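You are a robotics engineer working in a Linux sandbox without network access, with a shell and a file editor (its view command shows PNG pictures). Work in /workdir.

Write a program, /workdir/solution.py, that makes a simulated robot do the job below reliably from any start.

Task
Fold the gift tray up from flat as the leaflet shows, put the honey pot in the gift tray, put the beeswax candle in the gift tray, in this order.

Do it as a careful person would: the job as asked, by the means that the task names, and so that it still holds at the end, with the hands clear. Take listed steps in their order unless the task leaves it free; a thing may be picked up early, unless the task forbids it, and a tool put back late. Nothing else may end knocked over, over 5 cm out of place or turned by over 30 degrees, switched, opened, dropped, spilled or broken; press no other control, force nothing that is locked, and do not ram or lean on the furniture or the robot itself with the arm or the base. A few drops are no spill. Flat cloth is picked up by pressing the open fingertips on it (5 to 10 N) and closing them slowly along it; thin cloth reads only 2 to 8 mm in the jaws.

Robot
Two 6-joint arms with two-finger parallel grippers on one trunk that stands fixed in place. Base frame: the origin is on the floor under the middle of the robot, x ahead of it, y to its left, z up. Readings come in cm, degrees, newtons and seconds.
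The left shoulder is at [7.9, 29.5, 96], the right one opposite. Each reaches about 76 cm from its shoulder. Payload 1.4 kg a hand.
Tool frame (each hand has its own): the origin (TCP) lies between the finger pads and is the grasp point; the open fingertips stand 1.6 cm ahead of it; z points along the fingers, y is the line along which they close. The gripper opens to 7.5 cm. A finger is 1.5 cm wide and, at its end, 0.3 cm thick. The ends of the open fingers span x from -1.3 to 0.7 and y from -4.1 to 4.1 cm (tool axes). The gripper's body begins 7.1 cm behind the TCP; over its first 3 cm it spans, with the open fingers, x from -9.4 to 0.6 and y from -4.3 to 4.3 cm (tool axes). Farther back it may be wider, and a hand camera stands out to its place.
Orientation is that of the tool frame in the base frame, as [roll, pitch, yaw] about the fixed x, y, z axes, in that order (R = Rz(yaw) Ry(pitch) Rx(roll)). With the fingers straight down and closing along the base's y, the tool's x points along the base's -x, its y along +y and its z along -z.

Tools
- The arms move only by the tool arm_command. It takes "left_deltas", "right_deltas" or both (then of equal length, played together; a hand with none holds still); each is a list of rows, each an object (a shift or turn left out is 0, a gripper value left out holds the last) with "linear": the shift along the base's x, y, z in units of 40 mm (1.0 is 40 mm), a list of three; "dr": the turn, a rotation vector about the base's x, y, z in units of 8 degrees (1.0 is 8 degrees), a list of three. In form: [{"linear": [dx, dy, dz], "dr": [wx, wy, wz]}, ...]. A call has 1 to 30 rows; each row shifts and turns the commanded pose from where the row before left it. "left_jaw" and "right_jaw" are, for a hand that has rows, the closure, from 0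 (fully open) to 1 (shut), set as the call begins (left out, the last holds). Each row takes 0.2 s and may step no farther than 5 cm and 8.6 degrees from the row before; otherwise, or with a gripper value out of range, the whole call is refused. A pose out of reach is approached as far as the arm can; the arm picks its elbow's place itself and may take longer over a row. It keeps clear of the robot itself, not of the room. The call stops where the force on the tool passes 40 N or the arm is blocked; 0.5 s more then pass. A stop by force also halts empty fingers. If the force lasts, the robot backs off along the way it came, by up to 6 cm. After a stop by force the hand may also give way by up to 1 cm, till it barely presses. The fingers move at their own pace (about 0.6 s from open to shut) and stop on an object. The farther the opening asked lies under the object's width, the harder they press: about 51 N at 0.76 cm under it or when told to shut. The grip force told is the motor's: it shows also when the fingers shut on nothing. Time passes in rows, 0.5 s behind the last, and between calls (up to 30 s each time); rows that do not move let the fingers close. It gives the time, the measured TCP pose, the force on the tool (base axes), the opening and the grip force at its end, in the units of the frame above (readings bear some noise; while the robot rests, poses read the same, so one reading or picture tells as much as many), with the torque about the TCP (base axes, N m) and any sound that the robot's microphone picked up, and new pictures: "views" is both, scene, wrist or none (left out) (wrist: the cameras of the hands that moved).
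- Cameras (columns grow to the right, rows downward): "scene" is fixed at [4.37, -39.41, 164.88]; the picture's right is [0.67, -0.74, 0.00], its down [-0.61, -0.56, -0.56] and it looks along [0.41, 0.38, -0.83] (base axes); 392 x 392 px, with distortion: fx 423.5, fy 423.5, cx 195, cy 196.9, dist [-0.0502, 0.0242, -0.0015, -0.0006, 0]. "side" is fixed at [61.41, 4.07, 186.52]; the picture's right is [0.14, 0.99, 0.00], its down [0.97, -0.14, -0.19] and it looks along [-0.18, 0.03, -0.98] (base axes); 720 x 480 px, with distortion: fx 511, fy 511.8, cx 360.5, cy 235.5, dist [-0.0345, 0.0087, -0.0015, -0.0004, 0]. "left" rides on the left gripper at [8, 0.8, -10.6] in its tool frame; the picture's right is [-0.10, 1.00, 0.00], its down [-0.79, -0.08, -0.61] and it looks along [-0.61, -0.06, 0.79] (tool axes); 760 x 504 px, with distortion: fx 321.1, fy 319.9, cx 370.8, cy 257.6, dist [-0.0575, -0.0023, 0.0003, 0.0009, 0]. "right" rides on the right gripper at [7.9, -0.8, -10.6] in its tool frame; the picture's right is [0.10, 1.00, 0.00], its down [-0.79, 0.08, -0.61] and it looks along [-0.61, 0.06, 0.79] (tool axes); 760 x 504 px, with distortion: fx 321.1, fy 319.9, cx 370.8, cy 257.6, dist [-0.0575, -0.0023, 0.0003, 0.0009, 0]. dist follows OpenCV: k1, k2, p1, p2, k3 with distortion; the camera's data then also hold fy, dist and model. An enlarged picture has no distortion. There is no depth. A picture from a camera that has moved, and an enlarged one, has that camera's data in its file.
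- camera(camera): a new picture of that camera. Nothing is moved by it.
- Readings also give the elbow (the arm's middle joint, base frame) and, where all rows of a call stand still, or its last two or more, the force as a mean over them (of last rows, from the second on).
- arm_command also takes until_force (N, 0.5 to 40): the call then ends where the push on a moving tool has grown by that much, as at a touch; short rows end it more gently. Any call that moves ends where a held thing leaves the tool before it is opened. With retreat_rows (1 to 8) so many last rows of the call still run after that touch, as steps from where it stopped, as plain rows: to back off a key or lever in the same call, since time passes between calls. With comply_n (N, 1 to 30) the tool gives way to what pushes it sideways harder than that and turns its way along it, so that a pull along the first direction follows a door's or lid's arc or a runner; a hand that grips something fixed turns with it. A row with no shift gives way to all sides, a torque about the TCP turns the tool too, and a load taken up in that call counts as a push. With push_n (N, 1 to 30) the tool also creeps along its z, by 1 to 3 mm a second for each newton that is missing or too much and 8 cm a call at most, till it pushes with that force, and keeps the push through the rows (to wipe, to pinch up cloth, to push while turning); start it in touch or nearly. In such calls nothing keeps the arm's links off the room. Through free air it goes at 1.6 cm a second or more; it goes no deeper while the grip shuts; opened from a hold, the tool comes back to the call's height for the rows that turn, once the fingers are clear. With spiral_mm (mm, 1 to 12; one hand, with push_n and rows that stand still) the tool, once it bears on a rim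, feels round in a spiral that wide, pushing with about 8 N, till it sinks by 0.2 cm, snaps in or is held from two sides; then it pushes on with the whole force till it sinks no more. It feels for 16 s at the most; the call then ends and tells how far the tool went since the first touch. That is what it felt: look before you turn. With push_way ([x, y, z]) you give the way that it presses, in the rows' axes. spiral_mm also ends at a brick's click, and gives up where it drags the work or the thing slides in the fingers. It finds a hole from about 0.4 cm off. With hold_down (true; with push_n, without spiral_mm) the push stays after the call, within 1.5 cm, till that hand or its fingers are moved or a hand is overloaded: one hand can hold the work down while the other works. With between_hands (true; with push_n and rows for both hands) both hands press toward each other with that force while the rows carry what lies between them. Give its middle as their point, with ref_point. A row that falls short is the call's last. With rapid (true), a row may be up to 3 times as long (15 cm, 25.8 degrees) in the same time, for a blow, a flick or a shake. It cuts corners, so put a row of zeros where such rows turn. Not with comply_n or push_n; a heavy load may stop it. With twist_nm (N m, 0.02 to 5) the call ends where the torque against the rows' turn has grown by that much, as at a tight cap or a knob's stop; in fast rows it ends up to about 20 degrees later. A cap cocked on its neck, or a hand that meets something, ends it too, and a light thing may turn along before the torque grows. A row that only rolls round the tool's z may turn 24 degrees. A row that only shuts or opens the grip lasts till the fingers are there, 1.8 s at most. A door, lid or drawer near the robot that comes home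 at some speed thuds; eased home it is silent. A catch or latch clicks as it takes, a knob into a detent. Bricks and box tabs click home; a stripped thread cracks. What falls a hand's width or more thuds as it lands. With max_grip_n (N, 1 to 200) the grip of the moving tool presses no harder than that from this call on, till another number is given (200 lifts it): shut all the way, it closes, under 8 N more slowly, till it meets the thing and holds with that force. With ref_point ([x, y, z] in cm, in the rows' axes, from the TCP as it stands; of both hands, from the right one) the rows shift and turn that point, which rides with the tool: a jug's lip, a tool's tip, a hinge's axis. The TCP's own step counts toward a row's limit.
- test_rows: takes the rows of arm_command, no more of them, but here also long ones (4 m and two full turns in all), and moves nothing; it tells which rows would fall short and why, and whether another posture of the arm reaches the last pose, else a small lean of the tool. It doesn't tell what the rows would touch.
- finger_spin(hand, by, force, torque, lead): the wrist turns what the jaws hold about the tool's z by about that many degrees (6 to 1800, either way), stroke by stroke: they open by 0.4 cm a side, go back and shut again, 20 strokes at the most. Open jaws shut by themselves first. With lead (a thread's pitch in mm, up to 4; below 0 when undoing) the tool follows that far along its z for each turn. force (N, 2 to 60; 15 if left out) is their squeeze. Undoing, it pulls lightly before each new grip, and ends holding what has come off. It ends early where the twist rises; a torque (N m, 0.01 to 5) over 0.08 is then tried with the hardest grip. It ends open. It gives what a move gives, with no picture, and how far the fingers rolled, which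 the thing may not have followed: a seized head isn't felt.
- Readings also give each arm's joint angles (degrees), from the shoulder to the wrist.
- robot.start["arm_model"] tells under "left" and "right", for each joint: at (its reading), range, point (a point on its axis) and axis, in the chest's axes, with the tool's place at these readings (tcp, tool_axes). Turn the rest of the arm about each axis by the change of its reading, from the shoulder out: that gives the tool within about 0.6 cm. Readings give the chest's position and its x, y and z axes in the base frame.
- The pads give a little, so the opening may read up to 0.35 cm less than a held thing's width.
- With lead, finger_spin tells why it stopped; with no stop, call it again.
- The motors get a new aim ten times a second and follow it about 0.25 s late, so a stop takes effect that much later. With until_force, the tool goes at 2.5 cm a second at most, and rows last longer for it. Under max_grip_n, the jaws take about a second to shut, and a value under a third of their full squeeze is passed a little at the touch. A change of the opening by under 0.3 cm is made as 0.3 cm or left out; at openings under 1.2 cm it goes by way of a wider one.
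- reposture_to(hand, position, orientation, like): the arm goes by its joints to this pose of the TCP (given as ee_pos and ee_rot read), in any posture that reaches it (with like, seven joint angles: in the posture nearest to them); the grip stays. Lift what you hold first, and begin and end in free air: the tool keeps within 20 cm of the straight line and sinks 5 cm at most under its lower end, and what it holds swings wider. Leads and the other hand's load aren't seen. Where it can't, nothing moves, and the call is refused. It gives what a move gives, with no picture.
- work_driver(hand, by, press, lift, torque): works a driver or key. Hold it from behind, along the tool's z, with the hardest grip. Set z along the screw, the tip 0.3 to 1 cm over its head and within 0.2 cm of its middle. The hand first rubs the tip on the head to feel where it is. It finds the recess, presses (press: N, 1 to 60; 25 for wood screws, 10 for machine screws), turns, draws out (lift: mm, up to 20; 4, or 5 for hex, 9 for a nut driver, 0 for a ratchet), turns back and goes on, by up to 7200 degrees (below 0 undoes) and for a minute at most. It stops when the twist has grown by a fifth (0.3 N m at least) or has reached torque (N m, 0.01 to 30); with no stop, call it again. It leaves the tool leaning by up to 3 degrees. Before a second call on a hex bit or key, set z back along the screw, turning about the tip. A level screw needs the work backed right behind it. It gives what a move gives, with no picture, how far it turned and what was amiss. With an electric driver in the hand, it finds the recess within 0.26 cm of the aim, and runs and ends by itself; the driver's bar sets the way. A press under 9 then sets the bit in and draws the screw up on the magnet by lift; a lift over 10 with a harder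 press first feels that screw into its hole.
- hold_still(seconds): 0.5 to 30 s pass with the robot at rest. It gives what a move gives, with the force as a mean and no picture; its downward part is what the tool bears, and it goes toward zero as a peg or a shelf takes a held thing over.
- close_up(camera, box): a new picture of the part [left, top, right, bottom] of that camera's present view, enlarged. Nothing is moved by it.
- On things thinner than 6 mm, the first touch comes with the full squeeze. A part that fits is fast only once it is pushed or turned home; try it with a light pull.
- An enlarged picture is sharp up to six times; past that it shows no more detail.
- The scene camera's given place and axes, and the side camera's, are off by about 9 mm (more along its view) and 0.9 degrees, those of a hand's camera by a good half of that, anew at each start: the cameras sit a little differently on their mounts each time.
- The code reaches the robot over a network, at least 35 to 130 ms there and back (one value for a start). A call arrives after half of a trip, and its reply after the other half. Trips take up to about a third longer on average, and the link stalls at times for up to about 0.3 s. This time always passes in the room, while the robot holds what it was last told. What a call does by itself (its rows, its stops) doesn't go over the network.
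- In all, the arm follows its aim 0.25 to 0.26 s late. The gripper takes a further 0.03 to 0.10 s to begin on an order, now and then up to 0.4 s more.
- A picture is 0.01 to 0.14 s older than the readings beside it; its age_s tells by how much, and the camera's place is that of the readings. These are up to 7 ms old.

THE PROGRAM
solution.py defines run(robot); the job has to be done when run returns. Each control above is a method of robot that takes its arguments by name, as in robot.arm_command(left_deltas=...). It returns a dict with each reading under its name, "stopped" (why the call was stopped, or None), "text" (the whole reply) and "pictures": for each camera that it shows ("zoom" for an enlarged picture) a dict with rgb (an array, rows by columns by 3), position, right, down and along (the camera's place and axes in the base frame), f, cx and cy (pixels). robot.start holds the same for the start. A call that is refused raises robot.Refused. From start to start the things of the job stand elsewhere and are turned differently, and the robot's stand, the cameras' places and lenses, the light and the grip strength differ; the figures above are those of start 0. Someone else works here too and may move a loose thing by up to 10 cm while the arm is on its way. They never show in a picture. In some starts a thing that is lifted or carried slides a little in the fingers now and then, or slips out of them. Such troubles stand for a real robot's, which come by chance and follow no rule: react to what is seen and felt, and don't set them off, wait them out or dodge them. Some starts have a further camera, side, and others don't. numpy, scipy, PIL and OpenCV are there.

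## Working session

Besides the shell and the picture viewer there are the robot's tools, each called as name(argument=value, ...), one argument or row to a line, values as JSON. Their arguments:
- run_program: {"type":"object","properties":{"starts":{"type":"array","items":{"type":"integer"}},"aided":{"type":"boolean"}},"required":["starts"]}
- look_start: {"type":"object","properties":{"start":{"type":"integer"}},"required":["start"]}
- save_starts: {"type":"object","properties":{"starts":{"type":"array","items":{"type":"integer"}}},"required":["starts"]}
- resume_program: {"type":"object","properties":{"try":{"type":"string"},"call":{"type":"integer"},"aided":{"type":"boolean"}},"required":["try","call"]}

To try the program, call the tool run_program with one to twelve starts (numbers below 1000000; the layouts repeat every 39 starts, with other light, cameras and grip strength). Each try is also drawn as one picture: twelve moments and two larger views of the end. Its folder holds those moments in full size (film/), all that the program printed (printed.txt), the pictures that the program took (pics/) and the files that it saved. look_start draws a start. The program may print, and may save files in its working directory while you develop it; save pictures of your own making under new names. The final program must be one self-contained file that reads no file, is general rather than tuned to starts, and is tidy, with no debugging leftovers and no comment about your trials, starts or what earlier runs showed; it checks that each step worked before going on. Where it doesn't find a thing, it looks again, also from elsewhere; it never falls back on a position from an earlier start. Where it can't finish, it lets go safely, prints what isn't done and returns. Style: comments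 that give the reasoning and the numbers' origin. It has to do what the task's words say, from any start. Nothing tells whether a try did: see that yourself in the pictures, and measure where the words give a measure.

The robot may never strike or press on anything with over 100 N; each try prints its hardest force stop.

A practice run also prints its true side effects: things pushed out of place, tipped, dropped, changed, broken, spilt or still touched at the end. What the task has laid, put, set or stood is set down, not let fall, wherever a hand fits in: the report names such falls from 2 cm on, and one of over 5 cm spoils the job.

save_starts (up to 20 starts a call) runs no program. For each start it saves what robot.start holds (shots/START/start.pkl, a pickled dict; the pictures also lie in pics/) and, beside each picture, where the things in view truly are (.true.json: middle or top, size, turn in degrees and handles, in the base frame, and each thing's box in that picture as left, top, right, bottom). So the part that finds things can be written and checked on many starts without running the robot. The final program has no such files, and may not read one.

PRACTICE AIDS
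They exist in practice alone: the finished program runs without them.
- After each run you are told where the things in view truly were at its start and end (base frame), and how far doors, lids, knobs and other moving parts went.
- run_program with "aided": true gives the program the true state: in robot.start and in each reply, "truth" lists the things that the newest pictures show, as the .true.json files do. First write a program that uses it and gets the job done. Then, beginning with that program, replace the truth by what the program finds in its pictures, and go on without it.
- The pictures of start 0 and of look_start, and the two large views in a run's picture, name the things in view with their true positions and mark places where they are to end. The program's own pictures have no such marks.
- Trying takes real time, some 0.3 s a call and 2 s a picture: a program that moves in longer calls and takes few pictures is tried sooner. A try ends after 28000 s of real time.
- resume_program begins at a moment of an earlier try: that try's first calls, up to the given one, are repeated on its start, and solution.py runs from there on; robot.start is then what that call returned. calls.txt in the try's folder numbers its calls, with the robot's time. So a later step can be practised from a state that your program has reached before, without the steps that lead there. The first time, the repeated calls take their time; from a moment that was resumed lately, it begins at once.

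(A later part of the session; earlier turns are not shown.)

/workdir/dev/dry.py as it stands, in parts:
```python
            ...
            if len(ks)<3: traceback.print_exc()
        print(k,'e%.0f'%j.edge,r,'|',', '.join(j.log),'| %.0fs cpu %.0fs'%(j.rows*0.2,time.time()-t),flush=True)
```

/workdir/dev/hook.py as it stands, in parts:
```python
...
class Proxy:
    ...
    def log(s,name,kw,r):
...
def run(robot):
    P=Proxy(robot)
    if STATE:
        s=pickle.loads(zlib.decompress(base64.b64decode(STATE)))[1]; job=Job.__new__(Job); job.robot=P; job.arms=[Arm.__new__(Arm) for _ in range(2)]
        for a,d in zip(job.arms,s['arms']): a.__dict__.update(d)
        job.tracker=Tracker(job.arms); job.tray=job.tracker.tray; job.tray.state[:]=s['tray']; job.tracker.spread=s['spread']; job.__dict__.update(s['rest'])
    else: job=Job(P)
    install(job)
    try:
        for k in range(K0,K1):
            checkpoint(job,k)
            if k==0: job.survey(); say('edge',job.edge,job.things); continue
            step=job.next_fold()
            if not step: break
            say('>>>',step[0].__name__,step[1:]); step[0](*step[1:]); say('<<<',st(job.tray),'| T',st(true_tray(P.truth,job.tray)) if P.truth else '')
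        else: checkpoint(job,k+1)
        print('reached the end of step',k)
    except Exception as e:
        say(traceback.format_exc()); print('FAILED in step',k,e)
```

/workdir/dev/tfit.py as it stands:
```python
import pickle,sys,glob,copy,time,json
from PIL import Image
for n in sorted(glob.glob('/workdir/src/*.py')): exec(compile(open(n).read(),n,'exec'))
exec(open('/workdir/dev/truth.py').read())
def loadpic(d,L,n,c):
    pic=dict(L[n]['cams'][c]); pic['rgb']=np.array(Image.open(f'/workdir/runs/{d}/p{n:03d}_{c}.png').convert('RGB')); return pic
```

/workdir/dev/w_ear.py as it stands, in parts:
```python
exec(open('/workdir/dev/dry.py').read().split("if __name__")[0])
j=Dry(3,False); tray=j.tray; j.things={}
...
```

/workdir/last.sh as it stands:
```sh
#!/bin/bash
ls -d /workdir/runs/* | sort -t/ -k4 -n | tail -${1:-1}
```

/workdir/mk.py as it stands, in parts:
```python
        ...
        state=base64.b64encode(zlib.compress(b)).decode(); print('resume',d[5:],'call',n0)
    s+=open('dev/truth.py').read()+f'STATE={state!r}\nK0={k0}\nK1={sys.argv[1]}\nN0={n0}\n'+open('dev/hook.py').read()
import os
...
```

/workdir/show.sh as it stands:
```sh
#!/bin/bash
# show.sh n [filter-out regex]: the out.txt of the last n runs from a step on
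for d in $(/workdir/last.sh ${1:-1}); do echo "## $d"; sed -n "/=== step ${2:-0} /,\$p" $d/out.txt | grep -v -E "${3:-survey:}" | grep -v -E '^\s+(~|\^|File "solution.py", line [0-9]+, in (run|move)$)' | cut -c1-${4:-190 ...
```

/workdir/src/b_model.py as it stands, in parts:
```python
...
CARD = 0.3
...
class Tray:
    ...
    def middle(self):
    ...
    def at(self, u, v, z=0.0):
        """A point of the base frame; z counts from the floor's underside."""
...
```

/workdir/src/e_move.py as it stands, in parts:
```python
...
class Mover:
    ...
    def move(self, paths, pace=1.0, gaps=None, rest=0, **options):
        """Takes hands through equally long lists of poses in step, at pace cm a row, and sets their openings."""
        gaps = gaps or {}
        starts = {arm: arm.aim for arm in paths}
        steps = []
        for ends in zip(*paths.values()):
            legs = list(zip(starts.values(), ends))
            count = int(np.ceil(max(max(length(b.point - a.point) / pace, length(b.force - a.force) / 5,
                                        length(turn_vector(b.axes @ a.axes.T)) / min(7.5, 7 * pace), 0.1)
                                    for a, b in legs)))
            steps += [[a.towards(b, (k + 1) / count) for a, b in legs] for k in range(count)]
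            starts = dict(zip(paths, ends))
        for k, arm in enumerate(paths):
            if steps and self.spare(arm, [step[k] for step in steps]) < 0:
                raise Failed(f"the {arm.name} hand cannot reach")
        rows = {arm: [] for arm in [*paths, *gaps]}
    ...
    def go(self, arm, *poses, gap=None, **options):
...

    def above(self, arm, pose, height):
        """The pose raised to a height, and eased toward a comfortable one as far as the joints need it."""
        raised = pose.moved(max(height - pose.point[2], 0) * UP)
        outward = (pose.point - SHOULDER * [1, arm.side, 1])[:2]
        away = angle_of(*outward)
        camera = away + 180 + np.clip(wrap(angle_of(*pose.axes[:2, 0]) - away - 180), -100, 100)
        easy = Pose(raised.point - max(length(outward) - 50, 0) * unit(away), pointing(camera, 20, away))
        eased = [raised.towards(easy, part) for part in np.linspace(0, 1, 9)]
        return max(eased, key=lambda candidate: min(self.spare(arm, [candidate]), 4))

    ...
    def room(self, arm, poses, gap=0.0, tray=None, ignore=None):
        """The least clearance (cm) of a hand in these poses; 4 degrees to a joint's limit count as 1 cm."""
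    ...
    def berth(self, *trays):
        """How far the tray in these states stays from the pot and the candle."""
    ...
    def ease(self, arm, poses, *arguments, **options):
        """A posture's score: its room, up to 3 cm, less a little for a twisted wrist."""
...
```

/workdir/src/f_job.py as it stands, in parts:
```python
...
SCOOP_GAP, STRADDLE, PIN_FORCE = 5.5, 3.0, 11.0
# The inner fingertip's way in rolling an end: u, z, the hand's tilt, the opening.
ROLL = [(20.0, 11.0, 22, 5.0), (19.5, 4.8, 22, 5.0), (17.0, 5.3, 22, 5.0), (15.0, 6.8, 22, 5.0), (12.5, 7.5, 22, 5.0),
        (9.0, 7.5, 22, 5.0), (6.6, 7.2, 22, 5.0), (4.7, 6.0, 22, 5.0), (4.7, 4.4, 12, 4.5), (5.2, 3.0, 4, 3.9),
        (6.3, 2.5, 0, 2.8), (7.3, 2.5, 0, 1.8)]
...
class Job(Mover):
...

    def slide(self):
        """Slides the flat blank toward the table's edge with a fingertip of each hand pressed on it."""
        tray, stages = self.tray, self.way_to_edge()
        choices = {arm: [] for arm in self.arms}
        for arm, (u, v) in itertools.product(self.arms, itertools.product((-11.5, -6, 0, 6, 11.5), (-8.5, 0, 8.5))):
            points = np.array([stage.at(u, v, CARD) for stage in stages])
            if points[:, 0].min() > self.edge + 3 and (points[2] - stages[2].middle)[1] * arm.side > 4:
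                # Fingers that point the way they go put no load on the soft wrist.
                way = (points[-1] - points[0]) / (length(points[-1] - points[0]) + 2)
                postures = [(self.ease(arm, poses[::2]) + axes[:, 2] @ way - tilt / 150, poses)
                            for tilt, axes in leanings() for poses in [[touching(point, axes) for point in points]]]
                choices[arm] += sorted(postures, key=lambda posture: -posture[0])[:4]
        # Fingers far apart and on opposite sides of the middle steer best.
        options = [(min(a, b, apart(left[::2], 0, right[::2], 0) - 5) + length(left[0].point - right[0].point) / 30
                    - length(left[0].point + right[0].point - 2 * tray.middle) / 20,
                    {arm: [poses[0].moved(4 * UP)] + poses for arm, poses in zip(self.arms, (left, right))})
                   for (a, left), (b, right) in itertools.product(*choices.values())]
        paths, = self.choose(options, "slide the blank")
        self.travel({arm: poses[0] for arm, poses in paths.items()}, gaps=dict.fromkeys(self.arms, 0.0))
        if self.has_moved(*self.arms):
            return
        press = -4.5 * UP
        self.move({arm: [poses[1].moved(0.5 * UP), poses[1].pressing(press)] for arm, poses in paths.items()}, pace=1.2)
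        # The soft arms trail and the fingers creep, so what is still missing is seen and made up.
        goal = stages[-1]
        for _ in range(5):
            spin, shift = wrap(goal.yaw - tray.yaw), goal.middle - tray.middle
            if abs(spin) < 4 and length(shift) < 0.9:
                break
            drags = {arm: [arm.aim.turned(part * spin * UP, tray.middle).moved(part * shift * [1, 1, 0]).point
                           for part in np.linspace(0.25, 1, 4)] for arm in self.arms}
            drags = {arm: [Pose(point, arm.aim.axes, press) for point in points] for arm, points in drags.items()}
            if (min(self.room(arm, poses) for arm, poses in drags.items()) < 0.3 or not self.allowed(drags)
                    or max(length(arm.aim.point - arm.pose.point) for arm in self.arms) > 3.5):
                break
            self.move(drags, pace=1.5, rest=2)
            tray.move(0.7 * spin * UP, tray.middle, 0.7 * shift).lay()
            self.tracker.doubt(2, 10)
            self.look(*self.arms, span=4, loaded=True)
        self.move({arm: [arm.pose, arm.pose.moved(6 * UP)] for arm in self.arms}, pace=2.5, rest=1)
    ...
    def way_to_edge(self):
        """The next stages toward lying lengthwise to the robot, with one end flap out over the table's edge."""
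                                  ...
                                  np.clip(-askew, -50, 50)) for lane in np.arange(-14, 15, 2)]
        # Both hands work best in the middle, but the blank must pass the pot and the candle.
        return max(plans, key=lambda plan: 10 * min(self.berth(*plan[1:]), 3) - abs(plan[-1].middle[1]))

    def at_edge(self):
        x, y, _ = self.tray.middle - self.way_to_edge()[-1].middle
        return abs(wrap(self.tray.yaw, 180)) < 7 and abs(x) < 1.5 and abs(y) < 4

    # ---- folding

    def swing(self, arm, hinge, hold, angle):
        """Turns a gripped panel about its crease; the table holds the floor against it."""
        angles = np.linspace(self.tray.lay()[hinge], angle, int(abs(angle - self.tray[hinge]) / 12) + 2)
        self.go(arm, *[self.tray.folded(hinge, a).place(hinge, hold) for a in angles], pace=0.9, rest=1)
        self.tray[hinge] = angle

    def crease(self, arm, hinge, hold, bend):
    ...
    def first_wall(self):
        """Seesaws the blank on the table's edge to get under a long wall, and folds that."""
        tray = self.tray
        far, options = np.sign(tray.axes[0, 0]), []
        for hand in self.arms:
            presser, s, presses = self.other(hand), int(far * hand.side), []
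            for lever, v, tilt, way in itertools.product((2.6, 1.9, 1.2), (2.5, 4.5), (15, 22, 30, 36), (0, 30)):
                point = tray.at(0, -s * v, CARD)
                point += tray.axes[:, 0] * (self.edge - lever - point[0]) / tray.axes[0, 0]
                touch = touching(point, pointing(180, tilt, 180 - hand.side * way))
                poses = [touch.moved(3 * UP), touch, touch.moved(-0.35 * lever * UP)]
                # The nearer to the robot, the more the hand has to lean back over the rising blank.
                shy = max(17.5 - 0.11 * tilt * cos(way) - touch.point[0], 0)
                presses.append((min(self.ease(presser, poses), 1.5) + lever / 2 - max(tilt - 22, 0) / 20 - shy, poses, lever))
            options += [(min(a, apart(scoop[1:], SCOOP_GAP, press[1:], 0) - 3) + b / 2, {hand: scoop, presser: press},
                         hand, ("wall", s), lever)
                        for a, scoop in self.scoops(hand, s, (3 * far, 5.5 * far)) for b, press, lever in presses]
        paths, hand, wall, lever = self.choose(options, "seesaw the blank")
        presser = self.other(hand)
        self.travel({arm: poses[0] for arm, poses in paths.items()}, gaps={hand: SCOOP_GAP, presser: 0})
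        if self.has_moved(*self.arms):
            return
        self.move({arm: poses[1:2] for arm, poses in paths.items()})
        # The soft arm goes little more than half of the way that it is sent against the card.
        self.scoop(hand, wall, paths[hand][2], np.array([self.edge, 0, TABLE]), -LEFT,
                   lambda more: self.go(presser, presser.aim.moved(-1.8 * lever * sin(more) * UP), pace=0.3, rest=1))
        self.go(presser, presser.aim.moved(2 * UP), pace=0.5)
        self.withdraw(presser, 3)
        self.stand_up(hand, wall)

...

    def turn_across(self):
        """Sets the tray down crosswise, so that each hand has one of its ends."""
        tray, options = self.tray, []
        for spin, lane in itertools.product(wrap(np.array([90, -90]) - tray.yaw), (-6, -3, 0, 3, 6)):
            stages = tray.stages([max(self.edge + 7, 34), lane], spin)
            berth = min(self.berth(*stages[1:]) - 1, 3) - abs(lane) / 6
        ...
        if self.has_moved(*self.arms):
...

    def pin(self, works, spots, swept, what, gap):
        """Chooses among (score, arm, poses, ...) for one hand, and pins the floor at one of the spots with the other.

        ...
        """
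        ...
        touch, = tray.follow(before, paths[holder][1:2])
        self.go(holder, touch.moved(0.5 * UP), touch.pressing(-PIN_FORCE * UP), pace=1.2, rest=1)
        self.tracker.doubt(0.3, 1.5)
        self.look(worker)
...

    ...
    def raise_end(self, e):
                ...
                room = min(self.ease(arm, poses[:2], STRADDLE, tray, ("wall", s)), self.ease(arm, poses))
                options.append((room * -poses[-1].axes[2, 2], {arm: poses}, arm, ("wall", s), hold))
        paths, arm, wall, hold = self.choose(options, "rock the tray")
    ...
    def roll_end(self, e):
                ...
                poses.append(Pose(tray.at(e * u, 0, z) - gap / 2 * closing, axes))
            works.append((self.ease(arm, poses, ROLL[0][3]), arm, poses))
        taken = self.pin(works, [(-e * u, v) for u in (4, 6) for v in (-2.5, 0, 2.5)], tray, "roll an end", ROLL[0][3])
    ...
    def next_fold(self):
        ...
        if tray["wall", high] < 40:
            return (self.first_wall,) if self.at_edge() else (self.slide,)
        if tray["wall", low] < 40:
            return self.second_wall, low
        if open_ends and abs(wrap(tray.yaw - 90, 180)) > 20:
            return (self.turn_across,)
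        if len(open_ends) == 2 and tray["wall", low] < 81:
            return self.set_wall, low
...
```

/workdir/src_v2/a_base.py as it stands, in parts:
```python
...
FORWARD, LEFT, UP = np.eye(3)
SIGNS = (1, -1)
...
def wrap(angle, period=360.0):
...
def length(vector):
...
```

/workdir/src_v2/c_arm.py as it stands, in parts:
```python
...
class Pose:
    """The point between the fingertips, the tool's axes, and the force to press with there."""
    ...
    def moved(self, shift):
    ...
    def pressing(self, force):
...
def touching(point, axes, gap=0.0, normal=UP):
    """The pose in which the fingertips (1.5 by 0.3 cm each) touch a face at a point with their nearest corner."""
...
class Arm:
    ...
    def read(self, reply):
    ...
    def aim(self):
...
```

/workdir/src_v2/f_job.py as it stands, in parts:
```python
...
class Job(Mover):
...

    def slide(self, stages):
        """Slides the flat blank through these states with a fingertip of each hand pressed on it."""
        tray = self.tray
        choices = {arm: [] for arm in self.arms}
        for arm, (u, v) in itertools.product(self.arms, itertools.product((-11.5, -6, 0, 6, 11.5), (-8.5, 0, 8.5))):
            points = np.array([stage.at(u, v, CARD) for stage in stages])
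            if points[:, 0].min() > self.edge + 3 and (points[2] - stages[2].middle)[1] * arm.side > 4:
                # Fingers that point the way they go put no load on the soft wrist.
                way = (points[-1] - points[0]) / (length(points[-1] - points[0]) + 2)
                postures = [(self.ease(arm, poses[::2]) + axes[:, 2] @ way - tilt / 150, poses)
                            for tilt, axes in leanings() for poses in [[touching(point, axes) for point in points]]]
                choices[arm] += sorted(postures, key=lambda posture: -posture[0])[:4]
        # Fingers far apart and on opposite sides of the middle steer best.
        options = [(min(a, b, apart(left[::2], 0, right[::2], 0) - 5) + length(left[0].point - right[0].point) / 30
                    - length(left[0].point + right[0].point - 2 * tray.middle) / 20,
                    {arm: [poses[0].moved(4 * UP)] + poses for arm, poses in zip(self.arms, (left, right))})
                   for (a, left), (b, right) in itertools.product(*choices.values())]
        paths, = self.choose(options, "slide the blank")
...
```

```bash
cd /workdir && python3 - <<'E'
def sub(f,a,b):
    s=open(f).read(); assert s.count(a)==1,(f,a,s.count(a)); open(f,'w').write(s.replace(a,b))
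f='src/f_job.py'
s=open(f).read()
a=s.index('    def turn_across('); b=s.index('    def pin(')
s=s[:a]+s[b:]
a=s.index('    def slide('); b=s.index('        # Fingers far apart')
s=s[:a]+'''    def slide(self, stages):
        """Slides the blank through these states with a fingertip of each hand pressed on it."""
        tray = self.tray
        spots = [(u, 0) for u in (-6, -3, 0, 3, 6)] + [(e * u, 0) for e in SIGNS for u in (11.5, 17) if tray["outer", e] < 10]
        spots += [(u, s * 8.5) for s in SIGNS for u in (-11.5, -6, 0, 6, 11.5) if tray["wall", s] < 10]
        choices = {arm: [] for arm in self.arms}
        for arm, spot in itertools.product(self.arms, spots):
            points = np.array([stage.at(*spot, CARD) for stage in stages])
            if points[:, 0].min() > self.edge + 3 and (points[2] - stages[2].middle)[1] * arm.side > -0.1:
                # Fingers that point the way they go put no load on the soft wrist.
                way = (points[-1] - points[0]) / (length(points[-1] - points[0]) + 2)
                postures = [(min(self.ease(arm, poses[k:k + 1], 0, stages[k]) for k in (0, -1))
                             + axes[:, 2] @ way - tilt / 150, poses)
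                            for tilt, axes in leanings() for poses in [[touching(point, axes) for point in points]]
                            if self.room(arm, poses[::2]) > 0.5]
                choices[arm] += sorted(postures, key=lambda posture: -posture[0])[:6]
'''+s[b:]
a=s.index('    def at_edge('); b=s.index('    # ---- folding')
s=s[:a]+'''    def way_across(self):
        """The next stages toward lying crosswise, so that each hand has one of the ends."""
        tray, ways = self.tray, []
        for spin, x, lane in itertools.product(wrap(np.array([90, -90]) - tray.yaw), (32, 35, 38), range(-8, 15, 2)):
            if abs(spin) < 110:
                stages = tray.stages([max(self.edge + 7, x), lane], spin)
                ways.append((10 * min(self.berth(*stages[1:]), 3) - abs(lane) / 2 - abs(x - 35), stages, spin))
        _, stages, spin = max(ways, key=lambda way: way[0])
        return stages if abs(spin) < 55 else tray.stages(stages[2].middle, spin / 2)

    def arrived(self, stages, shift, spin):
        return length(stages[-1].middle - self.tray.middle) < shift and abs(wrap(stages[-1].yaw - self.tray.yaw)) < spin

'''+s[b:]
s=s.replace('''            return (self.first_wall,) if self.at_edge() else (self.bring_to_edge,)'''.replace('(self.bring_to_edge,)','(self.slide,)'),
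'''            stages = self.way_to_edge()
            placed = self.arrived(stages, 4, 7) and abs(stages[-1].middle - tray.middle)[0] < 1.5
            return (self.first_wall,) if placed else (self.slide, stages)''')
s=s.replace('''        if open_ends and abs(wrap(tray.yaw - 90, 180)) > 20:
            return (self.turn_across,)
''','''        if len(open_ends) == 2 and not self.arrived(self.way_across(), 4, 12):
            return self.slide, self.way_across()
''')
s=s.replace('''ROLL = [(20.0, 11.0, 22, 5.0), (19.5, 4.8, 22, 5.0), (17.0, 5.3, 22, 5.0), (15.0, 6.8, 22, 5.0), (12.5, 7.5, 22, 5.0),
        (9.0, 7.5, 22, 5.0),''','''ROLL = [(20.0, 11.0, 22, 0.0), (19.5, 4.8, 22, 0.0), (17.0, 5.3, 22, 0.0), (15.0, 6.8, 22, 0.0), (13.0, 7.5, 22, 0.0),
        (10.5, 7.5, 22, 5.0), (9.0, 7.5, 22, 5.0),''')
s=s.replace('''works.append((self.ease(arm, poses, ROLL[0][3]), arm, poses))''','''works.append((min(self.ease(arm, poses[:5]), self.ease(arm, poses[5:], 5.0)), arm, poses))''')
open(f,'w').write(s)
sub('dev/hook.py',"step[0].__name__,step[1:])","step[0].__name__,[x for x in step[1:] if isinstance(x,int)])")
s=open('dev/dry.py').read()
s=s.replace("print(k,'e%.0f'%j.edge,r,","print(k,'e%.0f'%j.edge,'(%.0f,%.0f)'%tuple(j.tray.middle[:2]),r,")
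open('dev/dry.py','w').write(s)
open('dry.sh','w').write('''#!/bin/bash
cd /workdir; python3 dev/dry.py ${1:-30} $(seq 0 2 38) > /tmp/a & python3 dev/dry.py ${1:-30} $(seq 1 2 37) > /tmp/b; wait; cat /tmp/a /tmp/b | sort -n | sed -E 's/no posture was found to//; s/, (.)[a-z]* / \\1/g' | cut -c1-200
''')
E
chmod +x dry.sh; ./dry.sh
```

```text
Traceback (most recent call last):
  File "/workdir/dev/dry.py", line 42, in <module>
    step[0](*step[1:])
    ~~~~~~~^^^^^^^^^^^
  File "/workdir/src/f_job.py", line 107, in slide
    postures = [(min(self.ease(arm, poses[k:k + 1], 0, stages[k]) for k in (0, -1))
                 ~~~^^^^^^^^^^^^^^^^^^^^^^^^^^^^^^^^^^^^^^^^^^^^^^^^^^^^^^^^^^^^^^^
  File "/workdir/src/f_job.py", line 107, in <genexpr>
    postures = [(min(self.ease(arm, poses[k:k + 1], 0, stages[k]) for k in (0, -1))
                     ~~~~~~~~~^^^^^^^^^^^^^^^^^^^^^^^^^^^^^^^^^^^
  File "/workdir/src/e_move.py", line 185, in ease
    twist = abs(arm.solve(poses[0].point, poses[0].axes)[0][5])
                          ~~~~~^^^
IndexError: list index out of range
Traceback (most recent call last):
  File "/workdir/dev/dry.py", line 42, in <module>
    step[0](*step[1:])
    ~~~~~~~^^^^^^^^^^^
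  File "/workdir/src/f_job.py", line 107, in slide
    postures = [(min(self.ease(arm, poses[k:k + 1], 0, stages[k]) for k in (0, -1))
                 ~~~^^^^^^^^^^^^^^^^^^^^^^^^^^^^^^^^^^^^^^^^^^^^^^^^^^^^^^^^^^^^^^^
  File "/workdir/src/f_job.py", line 107, in <genexpr>
    postures = [(min(self.ease(arm, poses[k:k + 1], 0, stages[k]) for k in (0, -1))
                     ~~~~~~~~~^^^^^^^^^^^^^^^^^^^^^^^^^^^^^^^^^^^
  File "/workdir/src/e_move.py", line 185, in ease
    twist = abs(arm.solve(poses[0].point, poses[0].axes)[0][5])
                          ~~~~~^^^
IndexError: list index out of range
```

```bash
cd /workdir && sed -i 's/self.ease(arm, poses\[k:k + 1\], 0, stages\[k\]) for k in (0, -1)/self.ease(arm, [poses[k]], 0, stages[k]) for k in (0, 2, 4)/' src/f_job.py && time ./dry.sh
```

```text
0 e29 (36,2) ok | slide 3.0 s3.5 s4.3 t3.4 s2.5 s3.0 p3.1 p2.7 f2.7 f1.9 f2.8 f2.1 r5.5 r4.7 r1.2 r1.2 | 399s cpu 8s
1 e22 (35,0) ok | slide 3.6 s3.3 s4.3 t3.5 s2.9 s3.1 p3.1 p2.7 f2.7 f1.9 f2.8 f2.5 r5.0 r4.9 r1.2 r1.2 | 396s cpu 9s
2 e14 (35,0) ok | slide 3.8 s3.4 s2.3 t2.3 s1.3 s2.9 p3.1 p2.7 f2.7 f1.9 f2.8 f2.5 r5.0 r4.9 r1.2 r1.2 | 401s cpu 9s
3 e22 (35,-0) ok | slide 3.6 s3.4 s4.3 t3.5 s2.9 s3.1 p3.1 p2.7 f2.7 f1.9 f2.8 f2.5 r5.0 r5.0 r1.2 r1.2 | 396s cpu 9s
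4 e23 (35,0) ok | slide 3.6 s3.4 s4.3 t3.5 s2.9 s3.1 p3.1 p2.7 f2.7 f1.9 f2.8 f2.5 r5.0 r5.0 r1.2 r1.2 | 395s cpu 9s
5 e19 (35,4) ok | slide 3.6 s3.4 s4.3 t2.2 s1.9 s3.2 p3.1 p2.7 f2.7 f1.9 f2.8 f2.5 r5.7 r4.3 r1.2 r1.2 | 403s cpu 9s
6 e32 (39,0) ok | slide 3.6 s3.3 s4.2 t3.4 s2.3 s2.9 p3.1 p2.7 f2.7 f1.9 f2.8 f2.5 r5.5 r5.4 r1.2 r1.2 | 405s cpu 8s
7 e23 (35,4) ok | slide 3.6 s3.3 s4.3 t3.4 s2.6 s3.1 p3.1 p2.7 f2.7 f1.9 f2.8 f2.5 r5.7 r4.3 r1.2 r1.2 | 408s cpu 9s
8 e28 (35,0) ok | slide 3.2 s4.3 t3.5 s2.5 s3.1 p3.1 p2.7 f2.7 f1.9 f2.8 f2.5 r5.1 r5.0 r1.2 r1.2 | 386s cpu 8s
9 e24 (35,0) ok | slide 3.6 s3.5 s4.3 t3.5 s2.6 s3.1 p3.1 p2.7 f2.7 f1.9 f2.8 f2.5 r5.0 r5.0 r1.2 r1.2 | 399s cpu 9s
10 e28 (35,0) ok | slide 3.3 s4.3 t3.5 s2.5 s3.0 p3.1 p2.7 f2.7 f1.9 f2.8 f2.5 r5.1 r5.0 r1.2 r1.2 | 386s cpu 7s
11 e27 (35,0) ok | slide 3.6 s3.2 s4.3 t3.5 s2.5 s3.1 p3.1 p2.7 f2.7 f1.9 f2.8 f2.5 r5.0 r5.0 r1.2 r1.2 | 401s cpu 9s
12 e27 (35,0) ok | slide 3.8 s3.2 s4.3 t3.5 s2.5 s3.1 p3.1 p2.7 f2.7 f1.9 f2.8 f2.5 r5.0 r5.0 r1.2 r1.2 | 400s cpu 9s
13 e28 (36,0) ok | slide 2.9 s4.3 t3.4 s2.5 s3.0 p3.1 p2.7 f2.7 f1.9 f2.8 f2.4 r5.1 r5.0 r1.2 r1.2 | 388s cpu 8s
14 e21 (32,0) FAILED  slide the blank | slide 3.3 s3.5 s4.3 t2.6 s2.8 s3.2 p2.4 p2.9 f2.6 f1.9 f2.8 f2.5 r4.7 r4.7 | 341s cpu 8s
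15 e29 (36,0) ok | slide 3.4 s3.2 s4.3 t3.5 s2.5 s3.0 p3.1 p2.7 f2.7 f1.9 f2.8 f2.5 r5.1 r5.0 r1.2 r1.2 | 398s cpu 9s
16 e18 (35,4) ok | slide 3.7 s3.3 s4.1 t3.1 s2.5 s3.2 p3.1 p2.7 f2.7 f1.9 f2.8 f2.5 r5.7 r4.3 r1.2 r1.2 | 399s cpu 9s
17 e28 (35,0) ok | slide 3.6 s3.4 s4.3 t3.4 s2.5 s3.0 p3.1 p2.7 f2.7 f1.9 f2.8 f2.5 r5.0 r5.0 r1.2 r1.2 | 400s cpu 9s
18 e33 (40,-0) ok | slide 3.2 s3.2 s4.2 t3.4 s0.7 s3.0 p3.1 p2.7 f2.8 f1.9 f2.8 f2.4 r5.6 r5.5 r1.2 r1.2 | 401s cpu 8s
19 e17 (35,-0) ok | slide 3.7 s3.5 s4.0 t3.5 s2.1 s3.2 p3.1 p2.7 f2.7 f1.9 f2.8 f2.5 r5.0 r5.0 r1.2 r1.2 | 399s cpu 9s
20 e22 (35,0) ok | slide 3.5 s3.6 s3.5 s4.3 t3.5 s2.9 s3.0 p3.1 p2.7 f2.7 f1.9 f2.8 f2.5 r5.0 r5.0 r1.2 r1.2 | 410s cpu 10s
21 e23 (35,0) ok | slide 3.6 s3.4 s4.3 t3.5 s2.6 s3.2 p3.1 p2.7 f2.7 f1.9 f2.8 f2.5 r5.0 r5.0 r1.2 r1.2 | 401s cpu 9s
22 e24 (35,0) ok | slide 3.8 s3.4 s4.3 t3.5 s2.5 s3.2 p3.1 p2.7 f2.7 f1.9 f2.8 f2.5 r5.0 r5.0 r1.2 r1.2 | 399s cpu 9s
23 e16 (35,0) ok | slide 3.7 s3.3 s3.8 t3.0 s1.2 s3.2 p3.1 p2.7 f2.7 f1.9 f2.8 f2.5 r5.0 r5.0 r1.2 r1.2 | 404s cpu 9s
24 e34 (41,0) ok | slide 3.7 s3.3 s4.2 t3.4 s0.7 s3.0 p3.1 p2.7 f2.7 f1.9 f2.8 f2.4 r5.6 r5.5 r1.2 r1.2 | 402s cpu 8s
25 e17 (35,0) ok | slide 3.7 s3.5 s4.0 t3.0 s2.2 s3.2 p3.1 p2.7 f2.7 f1.9 f2.8 f2.5 r5.0 r4.9 r1.2 r1.2 | 403s cpu 10s
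26 e19 (35,2) ok | slide 3.8 s3.7 s3.5 s4.3 t3.5 s2.1 s3.3 p3.1 p2.7 f2.7 f1.9 f2.8 f2.5 r5.4 r4.6 r1.2 r1.2 | 411s cpu 11s
27 e24 (35,4) ok | slide 3.4 s3.4 s4.3 t3.4 s2.6 s3.1 p3.1 p2.7 f2.7 f1.9 f2.8 f2.5 r5.7 r4.3 r1.2 r1.2 | 401s cpu 9s
28 e32 (40,0) ok | slide 3.1 s3.3 s4.3 t3.4 s2.2 s2.9 p3.1 p2.7 f2.7 f1.9 f2.8 f2.5 r5.5 r5.4 r1.2 r1.2 | 401s cpu 8s
29 e34 (41,0) ok | slide 3.6 s3.3 s4.2 t3.4 s0.3 s2.9 p3.1 p2.7 f2.7 f1.9 f2.8 f2.5 r5.7 r5.6 r1.2 r1.2 | 403s cpu 8s
30 e28 (35,-0) ok | slide 3.3 s3.3 s4.3 t3.5 s2.5 s3.1 p3.1 p2.7 f2.7 f1.9 f2.8 f2.5 r5.0 r4.9 r1.2 r1.2 | 400s cpu 8s
31 e34 (41,0) ok | slide 3.2 s3.3 s4.2 t3.5 s0.8 s3.0 p3.1 p2.7 f2.7 f1.9 f2.8 f2.4 r5.6 r5.5 r1.2 r1.2 | 403s cpu 8s
32 e24 (35,0) ok | slide 3.6 s3.4 s4.3 t3.5 s2.5 s3.2 p3.1 p2.7 f2.7 f1.9 f2.8 f2.5 r5.0 r5.0 r1.2 r1.2 | 399s cpu 9s
33 e25 (35,0) ok | slide 3.8 s3.2 s4.3 t3.5 s1.1 s3.1 p3.1 p2.7 f2.7 f1.9 f2.8 f2.5 r5.0 r4.9 r1.2 r1.2 | 401s cpu 9s
34 e33 (40,0) ok | slide 3.3 s3.3 s4.2 t3.4 s1.9 s3.0 p3.1 p2.7 f2.7 f1.9 f2.8 f2.4 r5.6 r5.5 r1.2 r1.2 | 403s cpu 8s
35 e28 (36,-0) ok | slide 3.5 s3.4 s4.3 t3.5 s2.5 s3.0 p3.1 p2.7 f2.7 f1.9 f2.8 f2.5 r5.1 r5.0 r1.2 r1.2 | 399s cpu 9s
36 e22 (35,-0) ok | slide 3.5 s3.3 s4.3 t3.5 s2.7 s3.1 p3.1 p2.7 f2.7 f1.9 f2.8 f2.5 r5.0 r5.0 r1.2 r1.2 | 407s cpu 9s
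37 e28 (35,0) ok | slide 3.7 s3.3 s4.3 t3.5 s2.5 s3.1 p3.1 p2.7 f2.7 f1.9 f2.8 f2.5 r5.1 r5.0 r1.2 r1.2 | 398s cpu 9s
38 e28 (35,-0) ok | slide 3.0 s4.3 t3.5 s2.5 s3.0 p3.1 p2.7 f2.7 f1.9 f2.8 f2.5 r5.0 r4.9 r1.2 r1.2 | 388s cpu 7s
real	2m50.979s
user	5m36.071s
sys	0m0.162s
```

```bash
cd /workdir && python3 - <<'E'
def sub(f,a,b):
    s=open(f).read(); assert s.count(a)==1,(f,a,s.count(a)); open(f,'w').write(s.replace(a,b))
f='src/f_job.py'
sub(f,'room * -poses[-1].axes[2, 2]','room * max(-poses[-1].axes[2, 2], 0.1)')
sub(f,'if len(open_ends) == 2 and not self.arrived','if max(tray["outer", e] for e in SIGNS) < 10 and not self.arrived')
E
python3 mk.py 10 028_start3 4
```

```text
resume 028_start3 call 91
```

resume_program(
  try="028_start3",
  call=91,
  aided=true,
)

```text
start 3: the program ran to its end; ended at 122 s after 10 calls; force stops 1, the hardest at 40 N; side effects: gift tray is still touched; gift tray right inner is still touched; picture: runs/029_start3/film.png
truly, at the start (base frame, cm): gift tray middle [39.7, -2.0, 74.1], turned 68.0 degrees; honey pot middle [46.1, 36.5, 77.2], turned -99.0 degrees; gift tray inside top [39.3, -1.9, 74.3], turned 68.0 degrees; beeswax candle middle [44.3, -27.4, 76.7], turned -88.0 degrees; gift tray right back ear middle [36.1, 11.2, 74.1], turned to -0.0 degrees (shut 90.0, open 0.0); gift tray back wall middle [32.0, 1.0, 74.1], turned to -0.0 degrees (shut 90.0, open 0.0); gift tray right outer wall middle [43.9, 8.7, 74.1], turned to 0.0 degrees (shut 90.0, open 0.0); gift tray right wall top middle [45.0, 11.4, 74.1], turned to -0.0 degrees (shut 90.0, open 0.0); gift tray right inner wall middle [46.1, 14.2, 74.1], turned to -0.0 degrees (shut 90.0, open 0.0); gift tray right front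 ear middle [51.3, 5.1, 74.1], turned to -0.0 degrees (shut 90.0, open 0.0); gift tray left back ear middle [28.0, -9.2, 74.1], turned to 0.0 degrees (shut 90.0, open 0.0); gift tray front wall middle [47.4, -5.1, 74.1], turned to -0.0 degrees (shut 90.0, open 0.0); gift tray left outer wall middle [35.4, -12.7, 74.1], turned to 0.0 degrees (shut 90.0, open 0.0); gift tray left wall top middle [34.3, -15.5, 74.1], turned to -0.0 degrees (shut 90.0, open 0.0); gift tray left front ear middle [43.2, -15.2, 74.1], turned to -0.0 degrees (shut 90.0, open 0.0); gift tray left inner wall middle [33.2, -18.2, 74.1], turned to -0.0 degrees (shut 90.0, open 0.0)
truly, at the end (base frame, cm): gift tray middle [31.6, -0.7, 74.1], turned 2.0 degrees; honey pot middle [46.1, 36.5, 77.2], turned -99.0 degrees; gift tray inside top [31.6, -0.3, 74.3], turned 2.0 degrees; beeswax candle middle [44.3, -27.4, 76.7], turned -88.0 degrees; gift tray right inner wall middle [49.0, 0.0, 74.2], turned to 0.3 degrees (shut 90.0, open 0.0); gift tray right wall top middle [46.1, -0.1, 74.2], turned to -0.3 degrees (shut 90.0, open 0.0); gift tray right outer wall middle [43.1, -0.2, 74.2], turned to 0.0 degrees (shut 90.0, open 0.0); gift tray left outer wall middle [20.1, -1.2, 74.1], turned to -0.2 degrees (shut 90.0, open 0.0); gift tray left front ear middle [20.9, -7.9, 76.4], turned to 0.6 degrees (shut 90.0, open 0.0); gift tray front wall middle [31.9, -7.5, 76.5], turned to 64.1 degrees (shut 90.0, open 0.0); gift tray left wall top middle [17.1, -1.3, 74.1], turned to 0.4 degrees (shut 90.0, open 0.0); gift tray right front ear middle [42.8, -6.9, 76.4], turned to 0.9 degrees (shut 90.0, open 0.0); gift tray left back ear middle [20.4, 5.6, 76.4], turned to 0.6 degrees (shut 90.0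, open 0.0); gift tray right back ear middle [42.3, 6.5, 76.4], turned to 0.5 degrees (shut 90.0, open 0.0); gift tray back wall middle [31.3, 6.2, 76.5], turned to 63.4 degrees (shut 90.0, open 0.0); gift tray left inner wall middle [14.2, -1.4, 74.1], turned to -0.0 degrees (shut 90.0, open 0.0)
truly, parts that move: gift tray right back ear turns from 90 (shut) to 0 (open) degrees: -0 at the start, -0 to 0.6 on the way, 0.5 at the end; gift tray back wall turns from 90 (shut) to 0 (open) degrees: -0 at the start, -0 to 112.4 on the way, 63.4 at the end; gift tray right outer wall turns from 90 (shut) to 0 (open) degrees: 0 at the start, 0 to 1.3 on the way, 0 at the end; gift tray right wall top turns from 90 (shut) to 0 (open) degrees: -0 at the start, -0.3 to -0 on the way, -0.3 at the end; gift tray right inner wall turns from 90 (shut) to 0 (open) degrees: -0 at the start, -0 to 0.3 on the way, 0.3 at the end; gift tray right front ear turns from 90 (shut) to 0 (open) degrees: -0 at the start, -0 to 1 on the way, 0.9 at the end; gift tray left back ear turns from 90 (shut) to 0 (open) degrees: 0 at the start, 0 to 0.7 on the way, 0.6 at the end; gift tray front wall turns from 90 (shut) to 0 (open) degrees: -0 at the start, -0 to 112.4 on the way, 64.1 at the end
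FAILED in step 4 a move ended early (stopped in row 4 (left hand): the force on the tool passed its limit at 40 N (the readings are from after the stop); the commanded pose is now the measured one)
```

```bash
cd /workdir && ./show.sh 1 4 'withdraw|review:|let_go' 170
```

```text
## /workdir/runs/029_start3
=== step 4 call 91 t114
>>> slide []
   test left han (row 5: the arm would meet the other arm; short by 2.8 cm and 9.0 degrees; another posture
   test left han (row 5: the arm would meet the other arm; short by 4.5 cm and 14.0 degrees; another postur
   test left han (row 5: the arm would meet the other arm; short by 1.8 cm and 6.0 degrees; another posture
   test left han (row 5: the arm would meet the other arm; short by 1.5 cm and 5.0 degrees; another posture
   test left han (row 5: the arm would meet the other arm; short by 0.4 cm and 1.0 degrees; another posture
   choose slide the blank 540 best 2.9 took 2.4 [] l cam135 tilt14 way-45 r cam-136 tilt14 way90
98 t120 slide:1055 l 50.5,0.2,4.5 off -0.6,-0.0,-0.2 1° gap 0.0
98 t120 slide:1055 r 27.3,0.1,4.5 off -0.4,-0.2,-0.2 1° gap 0.0
100 fit1 l ok 83/85 m7 (32.9,-0.3,-0.0) y3.4 W62/63 E0/1/0/0 O1/0/0/1/0/0 | T (31.6,-0.7,0.0) y2.0 W63/64 E0/1/1/1
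100 fit2 r ok 137/182 m12 (32.8,-0.1,0.0) y3.2 W62/64 E0/-1/0/-2 O1/0/0/1/-1/0
   !! 101 ['stopped=stopped in row 4 (left hand): the force on the tool passed its limit at 40 N (the readings are from after the stop); the commanded pose is now the mea
101 t122 slide:1059 l 49.9,0.2,0.6 off 0.0,0.0,0.0 0° gap 0.0
101 t122 slide:1059 r 26.7,-0.5,0.6 off 0.0,0.0,0.0 0° gap 0.0
Traceback (most recent call last):
  File "solution.py", line 1059, in slide
    self.move({arm: [poses[1].moved(0.5 * UP), poses[1].pressing(press)] for arm, poses in paths.items()}, pace=1.2)
<run_path>.Failed: a move ended early (stopped in row 4 (left hand): the force on the tool passed its limit at 40 N (the readings are from after the stop); the commanded 
```

```bash
cd /workdir && python3 - <<'E'
import pickle,numpy as np
np.set_printoptions(precision=2,suppress=True,linewidth=200)
f=open('runs/029_start3/log.pkl','rb'); L=[]
while True:
    try: L.append(pickle.load(f))
    except EOFError: break
for d in L:
    if d['call']=='arm_command':
        print(d['n'],d['clock'],{k:d[k] for k in d if k.endswith(('_force','ee_pos','torque','angles')) and 'finger' not in k})
d=L[-1]; print(d['text'][:1500])
for k in ('left_deltas','right_deltas'):
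    print(k); print(np.array([np.r_[np.array(r['linear'])*4,np.array(r['dr'])*8] for r in d['kw'][k]]))
E
grep -l "force on the tool passed" runs/*/out.txt runs/*/printed.txt 2>/dev/null
```

```text
98 119.8 {'left_ee_pos': [48.2, -0.71, 79.93], 'left_force': [-0.5, -0.9, 1.8], 'left_wrist_torque': [0.03, 0.08, 0.04], 'left_joint angles': [35.9, 63.8, 0.0, 47.5, 54.9, 87.6, -7.0], 'right_ee_pos': [26.33, -2.56, 79.37], 'right_force': [0.1, 0.5, 1.9], 'right_wrist_torque': [-0.02, 0.13, -0.06], 'right_joint angles': [48.9, 32.0, 0.0, 108.0, 35.0, 81.9, 4.9]}
101 121.8 {'left_ee_pos': [48.27, -0.65, 76.28], 'left_force': [0.1, 0.5, -0.2], 'left_wrist_torque': [-0.02, 0.0, 0.02], 'left_joint angles': [35.8, 66.9, 0.0, 50.0, 49.7, 87.5, -7.3], 'right_ee_pos': [26.1, -2.84, 75.82], 'right_force': [-0.1, 0.4, 3.0], 'right_wrist_torque': [0.03, -0.05, -0.01], 'right_joint angles': [49.0, 36.6, 0.0, 110.3, 28.4, 82.1, 5.0]}
clock: 121.8
left_ee_pos: [48.27, -0.65, 76.28]
left_ee_rot: [-179.3, 13.7, 136.7]
left_force: [0.1, 0.5, -0.2]
left_wrist_torque: [-0.02, 0.0, 0.02]
left_finger_gap: 0.0
left_finger_force: 0.0
left_joint angles: [35.8, 66.9, 0.0, 50.0, 49.7, 87.5, -7.3]
left_elbow: [27.29, 14.6, 106.4]
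right_ee_pos: [26.1, -2.84, 75.82]
right_ee_rot: [171.7, 3.9, -136.0]
right_force: [-0.1, 0.4, 3.0]
right_wrist_torque: [0.03, -0.05, -0.01]
right_finger_gap: 0.0
right_finger_force: 43.9
right_joint angles: [49.0, 36.6, 0.0, 110.3, 28.4, 82.1, 5.0]
right_elbow: [17.71, -16.61, 117.18]
left joints allow a turn about the tool's z of: [90.0, -130.0]
right joints allow a turn about the tool's z of: [110.0, -130.0]
chest position: [-0.01, 0.0, 96.0]
chest axes: [[1.0, 0.0, 0.0], [0.0, 1.0, 0.0], [0.0, 0.0, 1.0]]
stops so far: 1, the hardest at 40 N
stopped in row 4 (left hand): the force on the tool passed its limit at 40 N (the readings are from after the stop); the commanded pose is now the measured one
left_deltas
[[-0.03  0.02 -1.16 -0.02 -0.01  0.  ]
 [-0.02  0.02 -1.16 -0.02 -0.01  0.  ]
 [-0.02  0.02 -1.16 -0.02 -0.01  0.  ]
 [-1.08  0.77 -2.29  1.74  2.43  0.  ]]
right_deltas
[[-0.08  0.02 -1.11  0.    0.04 -0.56]
 [-0.08  0.02 -1.11  0.01  0.04 -0.56]
 [-0.06  0.01 -1.12  0.02 -0.01 -0.23]
 [-0.42 -0.87 -1.3  -1.93  0.55  0.13]]
runs/023_start3/out.txt
runs/029_start3/out.txt
runs/023_start3/printed.txt
runs/029_start3/printed.txt
```

```bash
cd /workdir && python3 - <<'E'
def sub(f,a,b):
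    s=open(f).read(); assert s.count(a)==1,(f,a,s.count(a)); open(f,'w').write(s.replace(a,b))
f='src/e_move.py'
sub(f,'length(b.force - a.force) / 5,','(length(b.force) - length(a.force)) / 0.9,')
sub(f,'''    def above(self''','''    def press(self, touches, force):
        """Sets fingertips down and presses; at 11 cm/s the first touch alone would pass the 40 N stop."""
        self.move({arm: [touch.moved(0.8 * UP)] for arm, touch in touches.items()}, pace=1.5, rest=1)
        self.move({arm: [touch.pressing(-force * UP)] for arm, touch in touches.items()}, pace=0.2, rest=1)

    def above(self''')
f='src/f_job.py'
sub(f,'''        press = -4.5 * UP
        self.move({arm: [poses[1].moved(0.5 * UP), poses[1].pressing(press)] for arm, poses in paths.items()}, pace=1.2)
''','''        self.press({arm: poses[1] for arm, poses in paths.items()}, 4.5)
''')
sub(f,'Pose(point, arm.aim.axes, press)','Pose(point, arm.aim.axes, arm.force)')
sub(f,'''        self.go(holder, touch.moved(0.5 * UP), touch.pressing(-PIN_FORCE * UP), pace=1.2, rest=1)
''','''        self.press({holder: touch}, PIN_FORCE)
''')
sub(f,'''        self.move({arm: poses[1:2] for arm, poses in paths.items()})
        # The soft''','''        self.move({arm: poses[1:2] for arm, poses in paths.items()}, pace=0.5)
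        # The soft''')
E
python3 mk.py 10 028_start3 4
```

```text
resume 028_start3 call 91
```

resume_program(
  try="028_start3",
  call=91,
  aided=true,
)

```text
start 3: the program ran to its end; ended at 171 s after 63 calls; force stops 0; side effects: none; picture: runs/030_start3/film.png
truly, at the start (base frame, cm): gift tray middle [39.7, -2.0, 74.1], turned 68.0 degrees; honey pot middle [46.1, 36.5, 77.2], turned -99.0 degrees; gift tray inside top [39.3, -1.9, 74.3], turned 68.0 degrees; beeswax candle middle [44.3, -27.4, 76.7], turned -88.0 degrees; gift tray right back ear middle [36.1, 11.2, 74.1], turned to -0.0 degrees (shut 90.0, open 0.0); gift tray back wall middle [32.0, 1.0, 74.1], turned to -0.0 degrees (shut 90.0, open 0.0); gift tray right outer wall middle [43.9, 8.7, 74.1], turned to 0.0 degrees (shut 90.0, open 0.0); gift tray right wall top middle [45.0, 11.4, 74.1], turned to -0.0 degrees (shut 90.0, open 0.0); gift tray right inner wall middle [46.1, 14.2, 74.1], turned to -0.0 degrees (shut 90.0, open 0.0); gift tray right front ear middle [51.3, 5.1, 74.1], turned to -0.0 degrees (shut 90.0, open 0.0); gift tray left back ear middle [28.0, -9.2, 74.1], turned to 0.0 degrees (shut 90.0, open 0.0); gift tray front wall middle [47.4, -5.1, 74.1], turned to -0.0 degrees (shut 90.0, open 0.0); gift tray left outer wall middle [35.4, -12.7, 74.1], turned to 0.0 degrees (shut 90.0, open 0.0); gift tray left wall top middle [34.3, -15.5, 74.1], turned to -0.0 degrees (shut 90.0, open 0.0); gift tray left front ear middle [43.2, -15.2, 74.1], turned to -0.0 degrees (shut 90.0, open 0.0); gift tray left inner wall middle [33.2, -18.2, 74.1], turned to -0.0 degrees (shut 90.0, open 0.0)
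truly, at the end (base frame, cm): gift tray middle [34.0, -0.4, 74.1], turned 86.0 degrees; honey pot middle [46.1, 36.5, 77.2], turned -99.0 degrees; gift tray inside top [33.6, -0.3, 74.3], turned 86.0 degrees; beeswax candle middle [44.3, -27.4, 76.7], turned -88.0 degrees; gift tray left outer wall middle [33.2, -11.8, 74.2], turned to 0.0 degrees (shut 90.0, open 0.0); gift tray right back ear middle [27.7, 11.1, 76.3], turned to -1.5 degrees (shut 90.0, open 0.0); gift tray left wall top middle [33.0, -14.8, 74.2], turned to 0.6 degrees (shut 90.0, open 0.0); gift tray left front ear middle [40.0, -11.7, 76.4], turned to 0.6 degrees (shut 90.0, open 0.0); gift tray left inner wall middle [32.8, -17.7, 74.2], turned to -0.0 degrees (shut 90.0, open 0.0); gift tray right outer wall middle [34.7, 11.1, 74.1], turned to -0.0 degrees (shut 90.0, open 0.0); gift tray left back ear middle [26.3, -10.8, 76.3], turned to 0.6 degrees (shut 90.0, open 0.0); gift tray right wall top middle [34.9, 14.1, 74.2], turned to 0.2 degrees (shut 90.0, open 0.0); gift tray back wall middle [27.0, 0.1, 76.4], turned to 58.8 degrees (shut 90.0, open 0.0); gift tray right inner wall middle [35.1, 17.0, 74.2], turned to 0.2 degrees (shut 90.0, open 0.0); gift tray right front ear middle [41.4, 10.1, 76.4], turned to 0.9 degrees (shut 90.0, open 0.0); gift tray front wall middle [40.8, -0.8, 76.5], turned to 62.8 degrees (shut 90.0, open 0.0)
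truly, parts that move: gift tray right back ear turns from 90 (shut) to 0 (open) degrees: -0 at the start, -5 to 0.5 on the way, -1.5 at the end; gift tray back wall turns from 90 (shut) to 0 (open) degrees: -0 at the start, -0 to 63.4 on the way, 58.8 at the end; gift tray right outer wall turns from 90 (shut) to 0 (open) degrees: 0 at the start, 0 to 0.4 on the way, -0 at the end; gift tray right wall top turns from 90 (shut) to 0 (open) degrees: -0 at the start, -0.3 to 0.2 on the way, 0.2 at the end; gift tray right inner wall turns from 90 (shut) to 0 (open) degrees: -0 at the start, -0 to 0.4 on the way, 0.2 at the end; gift tray right front ear turns from 90 (shut) to 0 (open) degrees: -0 at the start, -0 to 0.9 on the way, 0.9 at the end; gift tray left back ear turns from 90 (shut) to 0 (open) degrees: 0 at the start, 0 to 0.6 on the way, 0.6 at the end; gift tray front wall turns from 90 (shut) to 0 (open) degrees: -0 at the start, -0 to 64.2 on the way, 62.8 at the end
FAILED in step 6 a move ended early (right hand out of reach, approached as far as the arm can)
```

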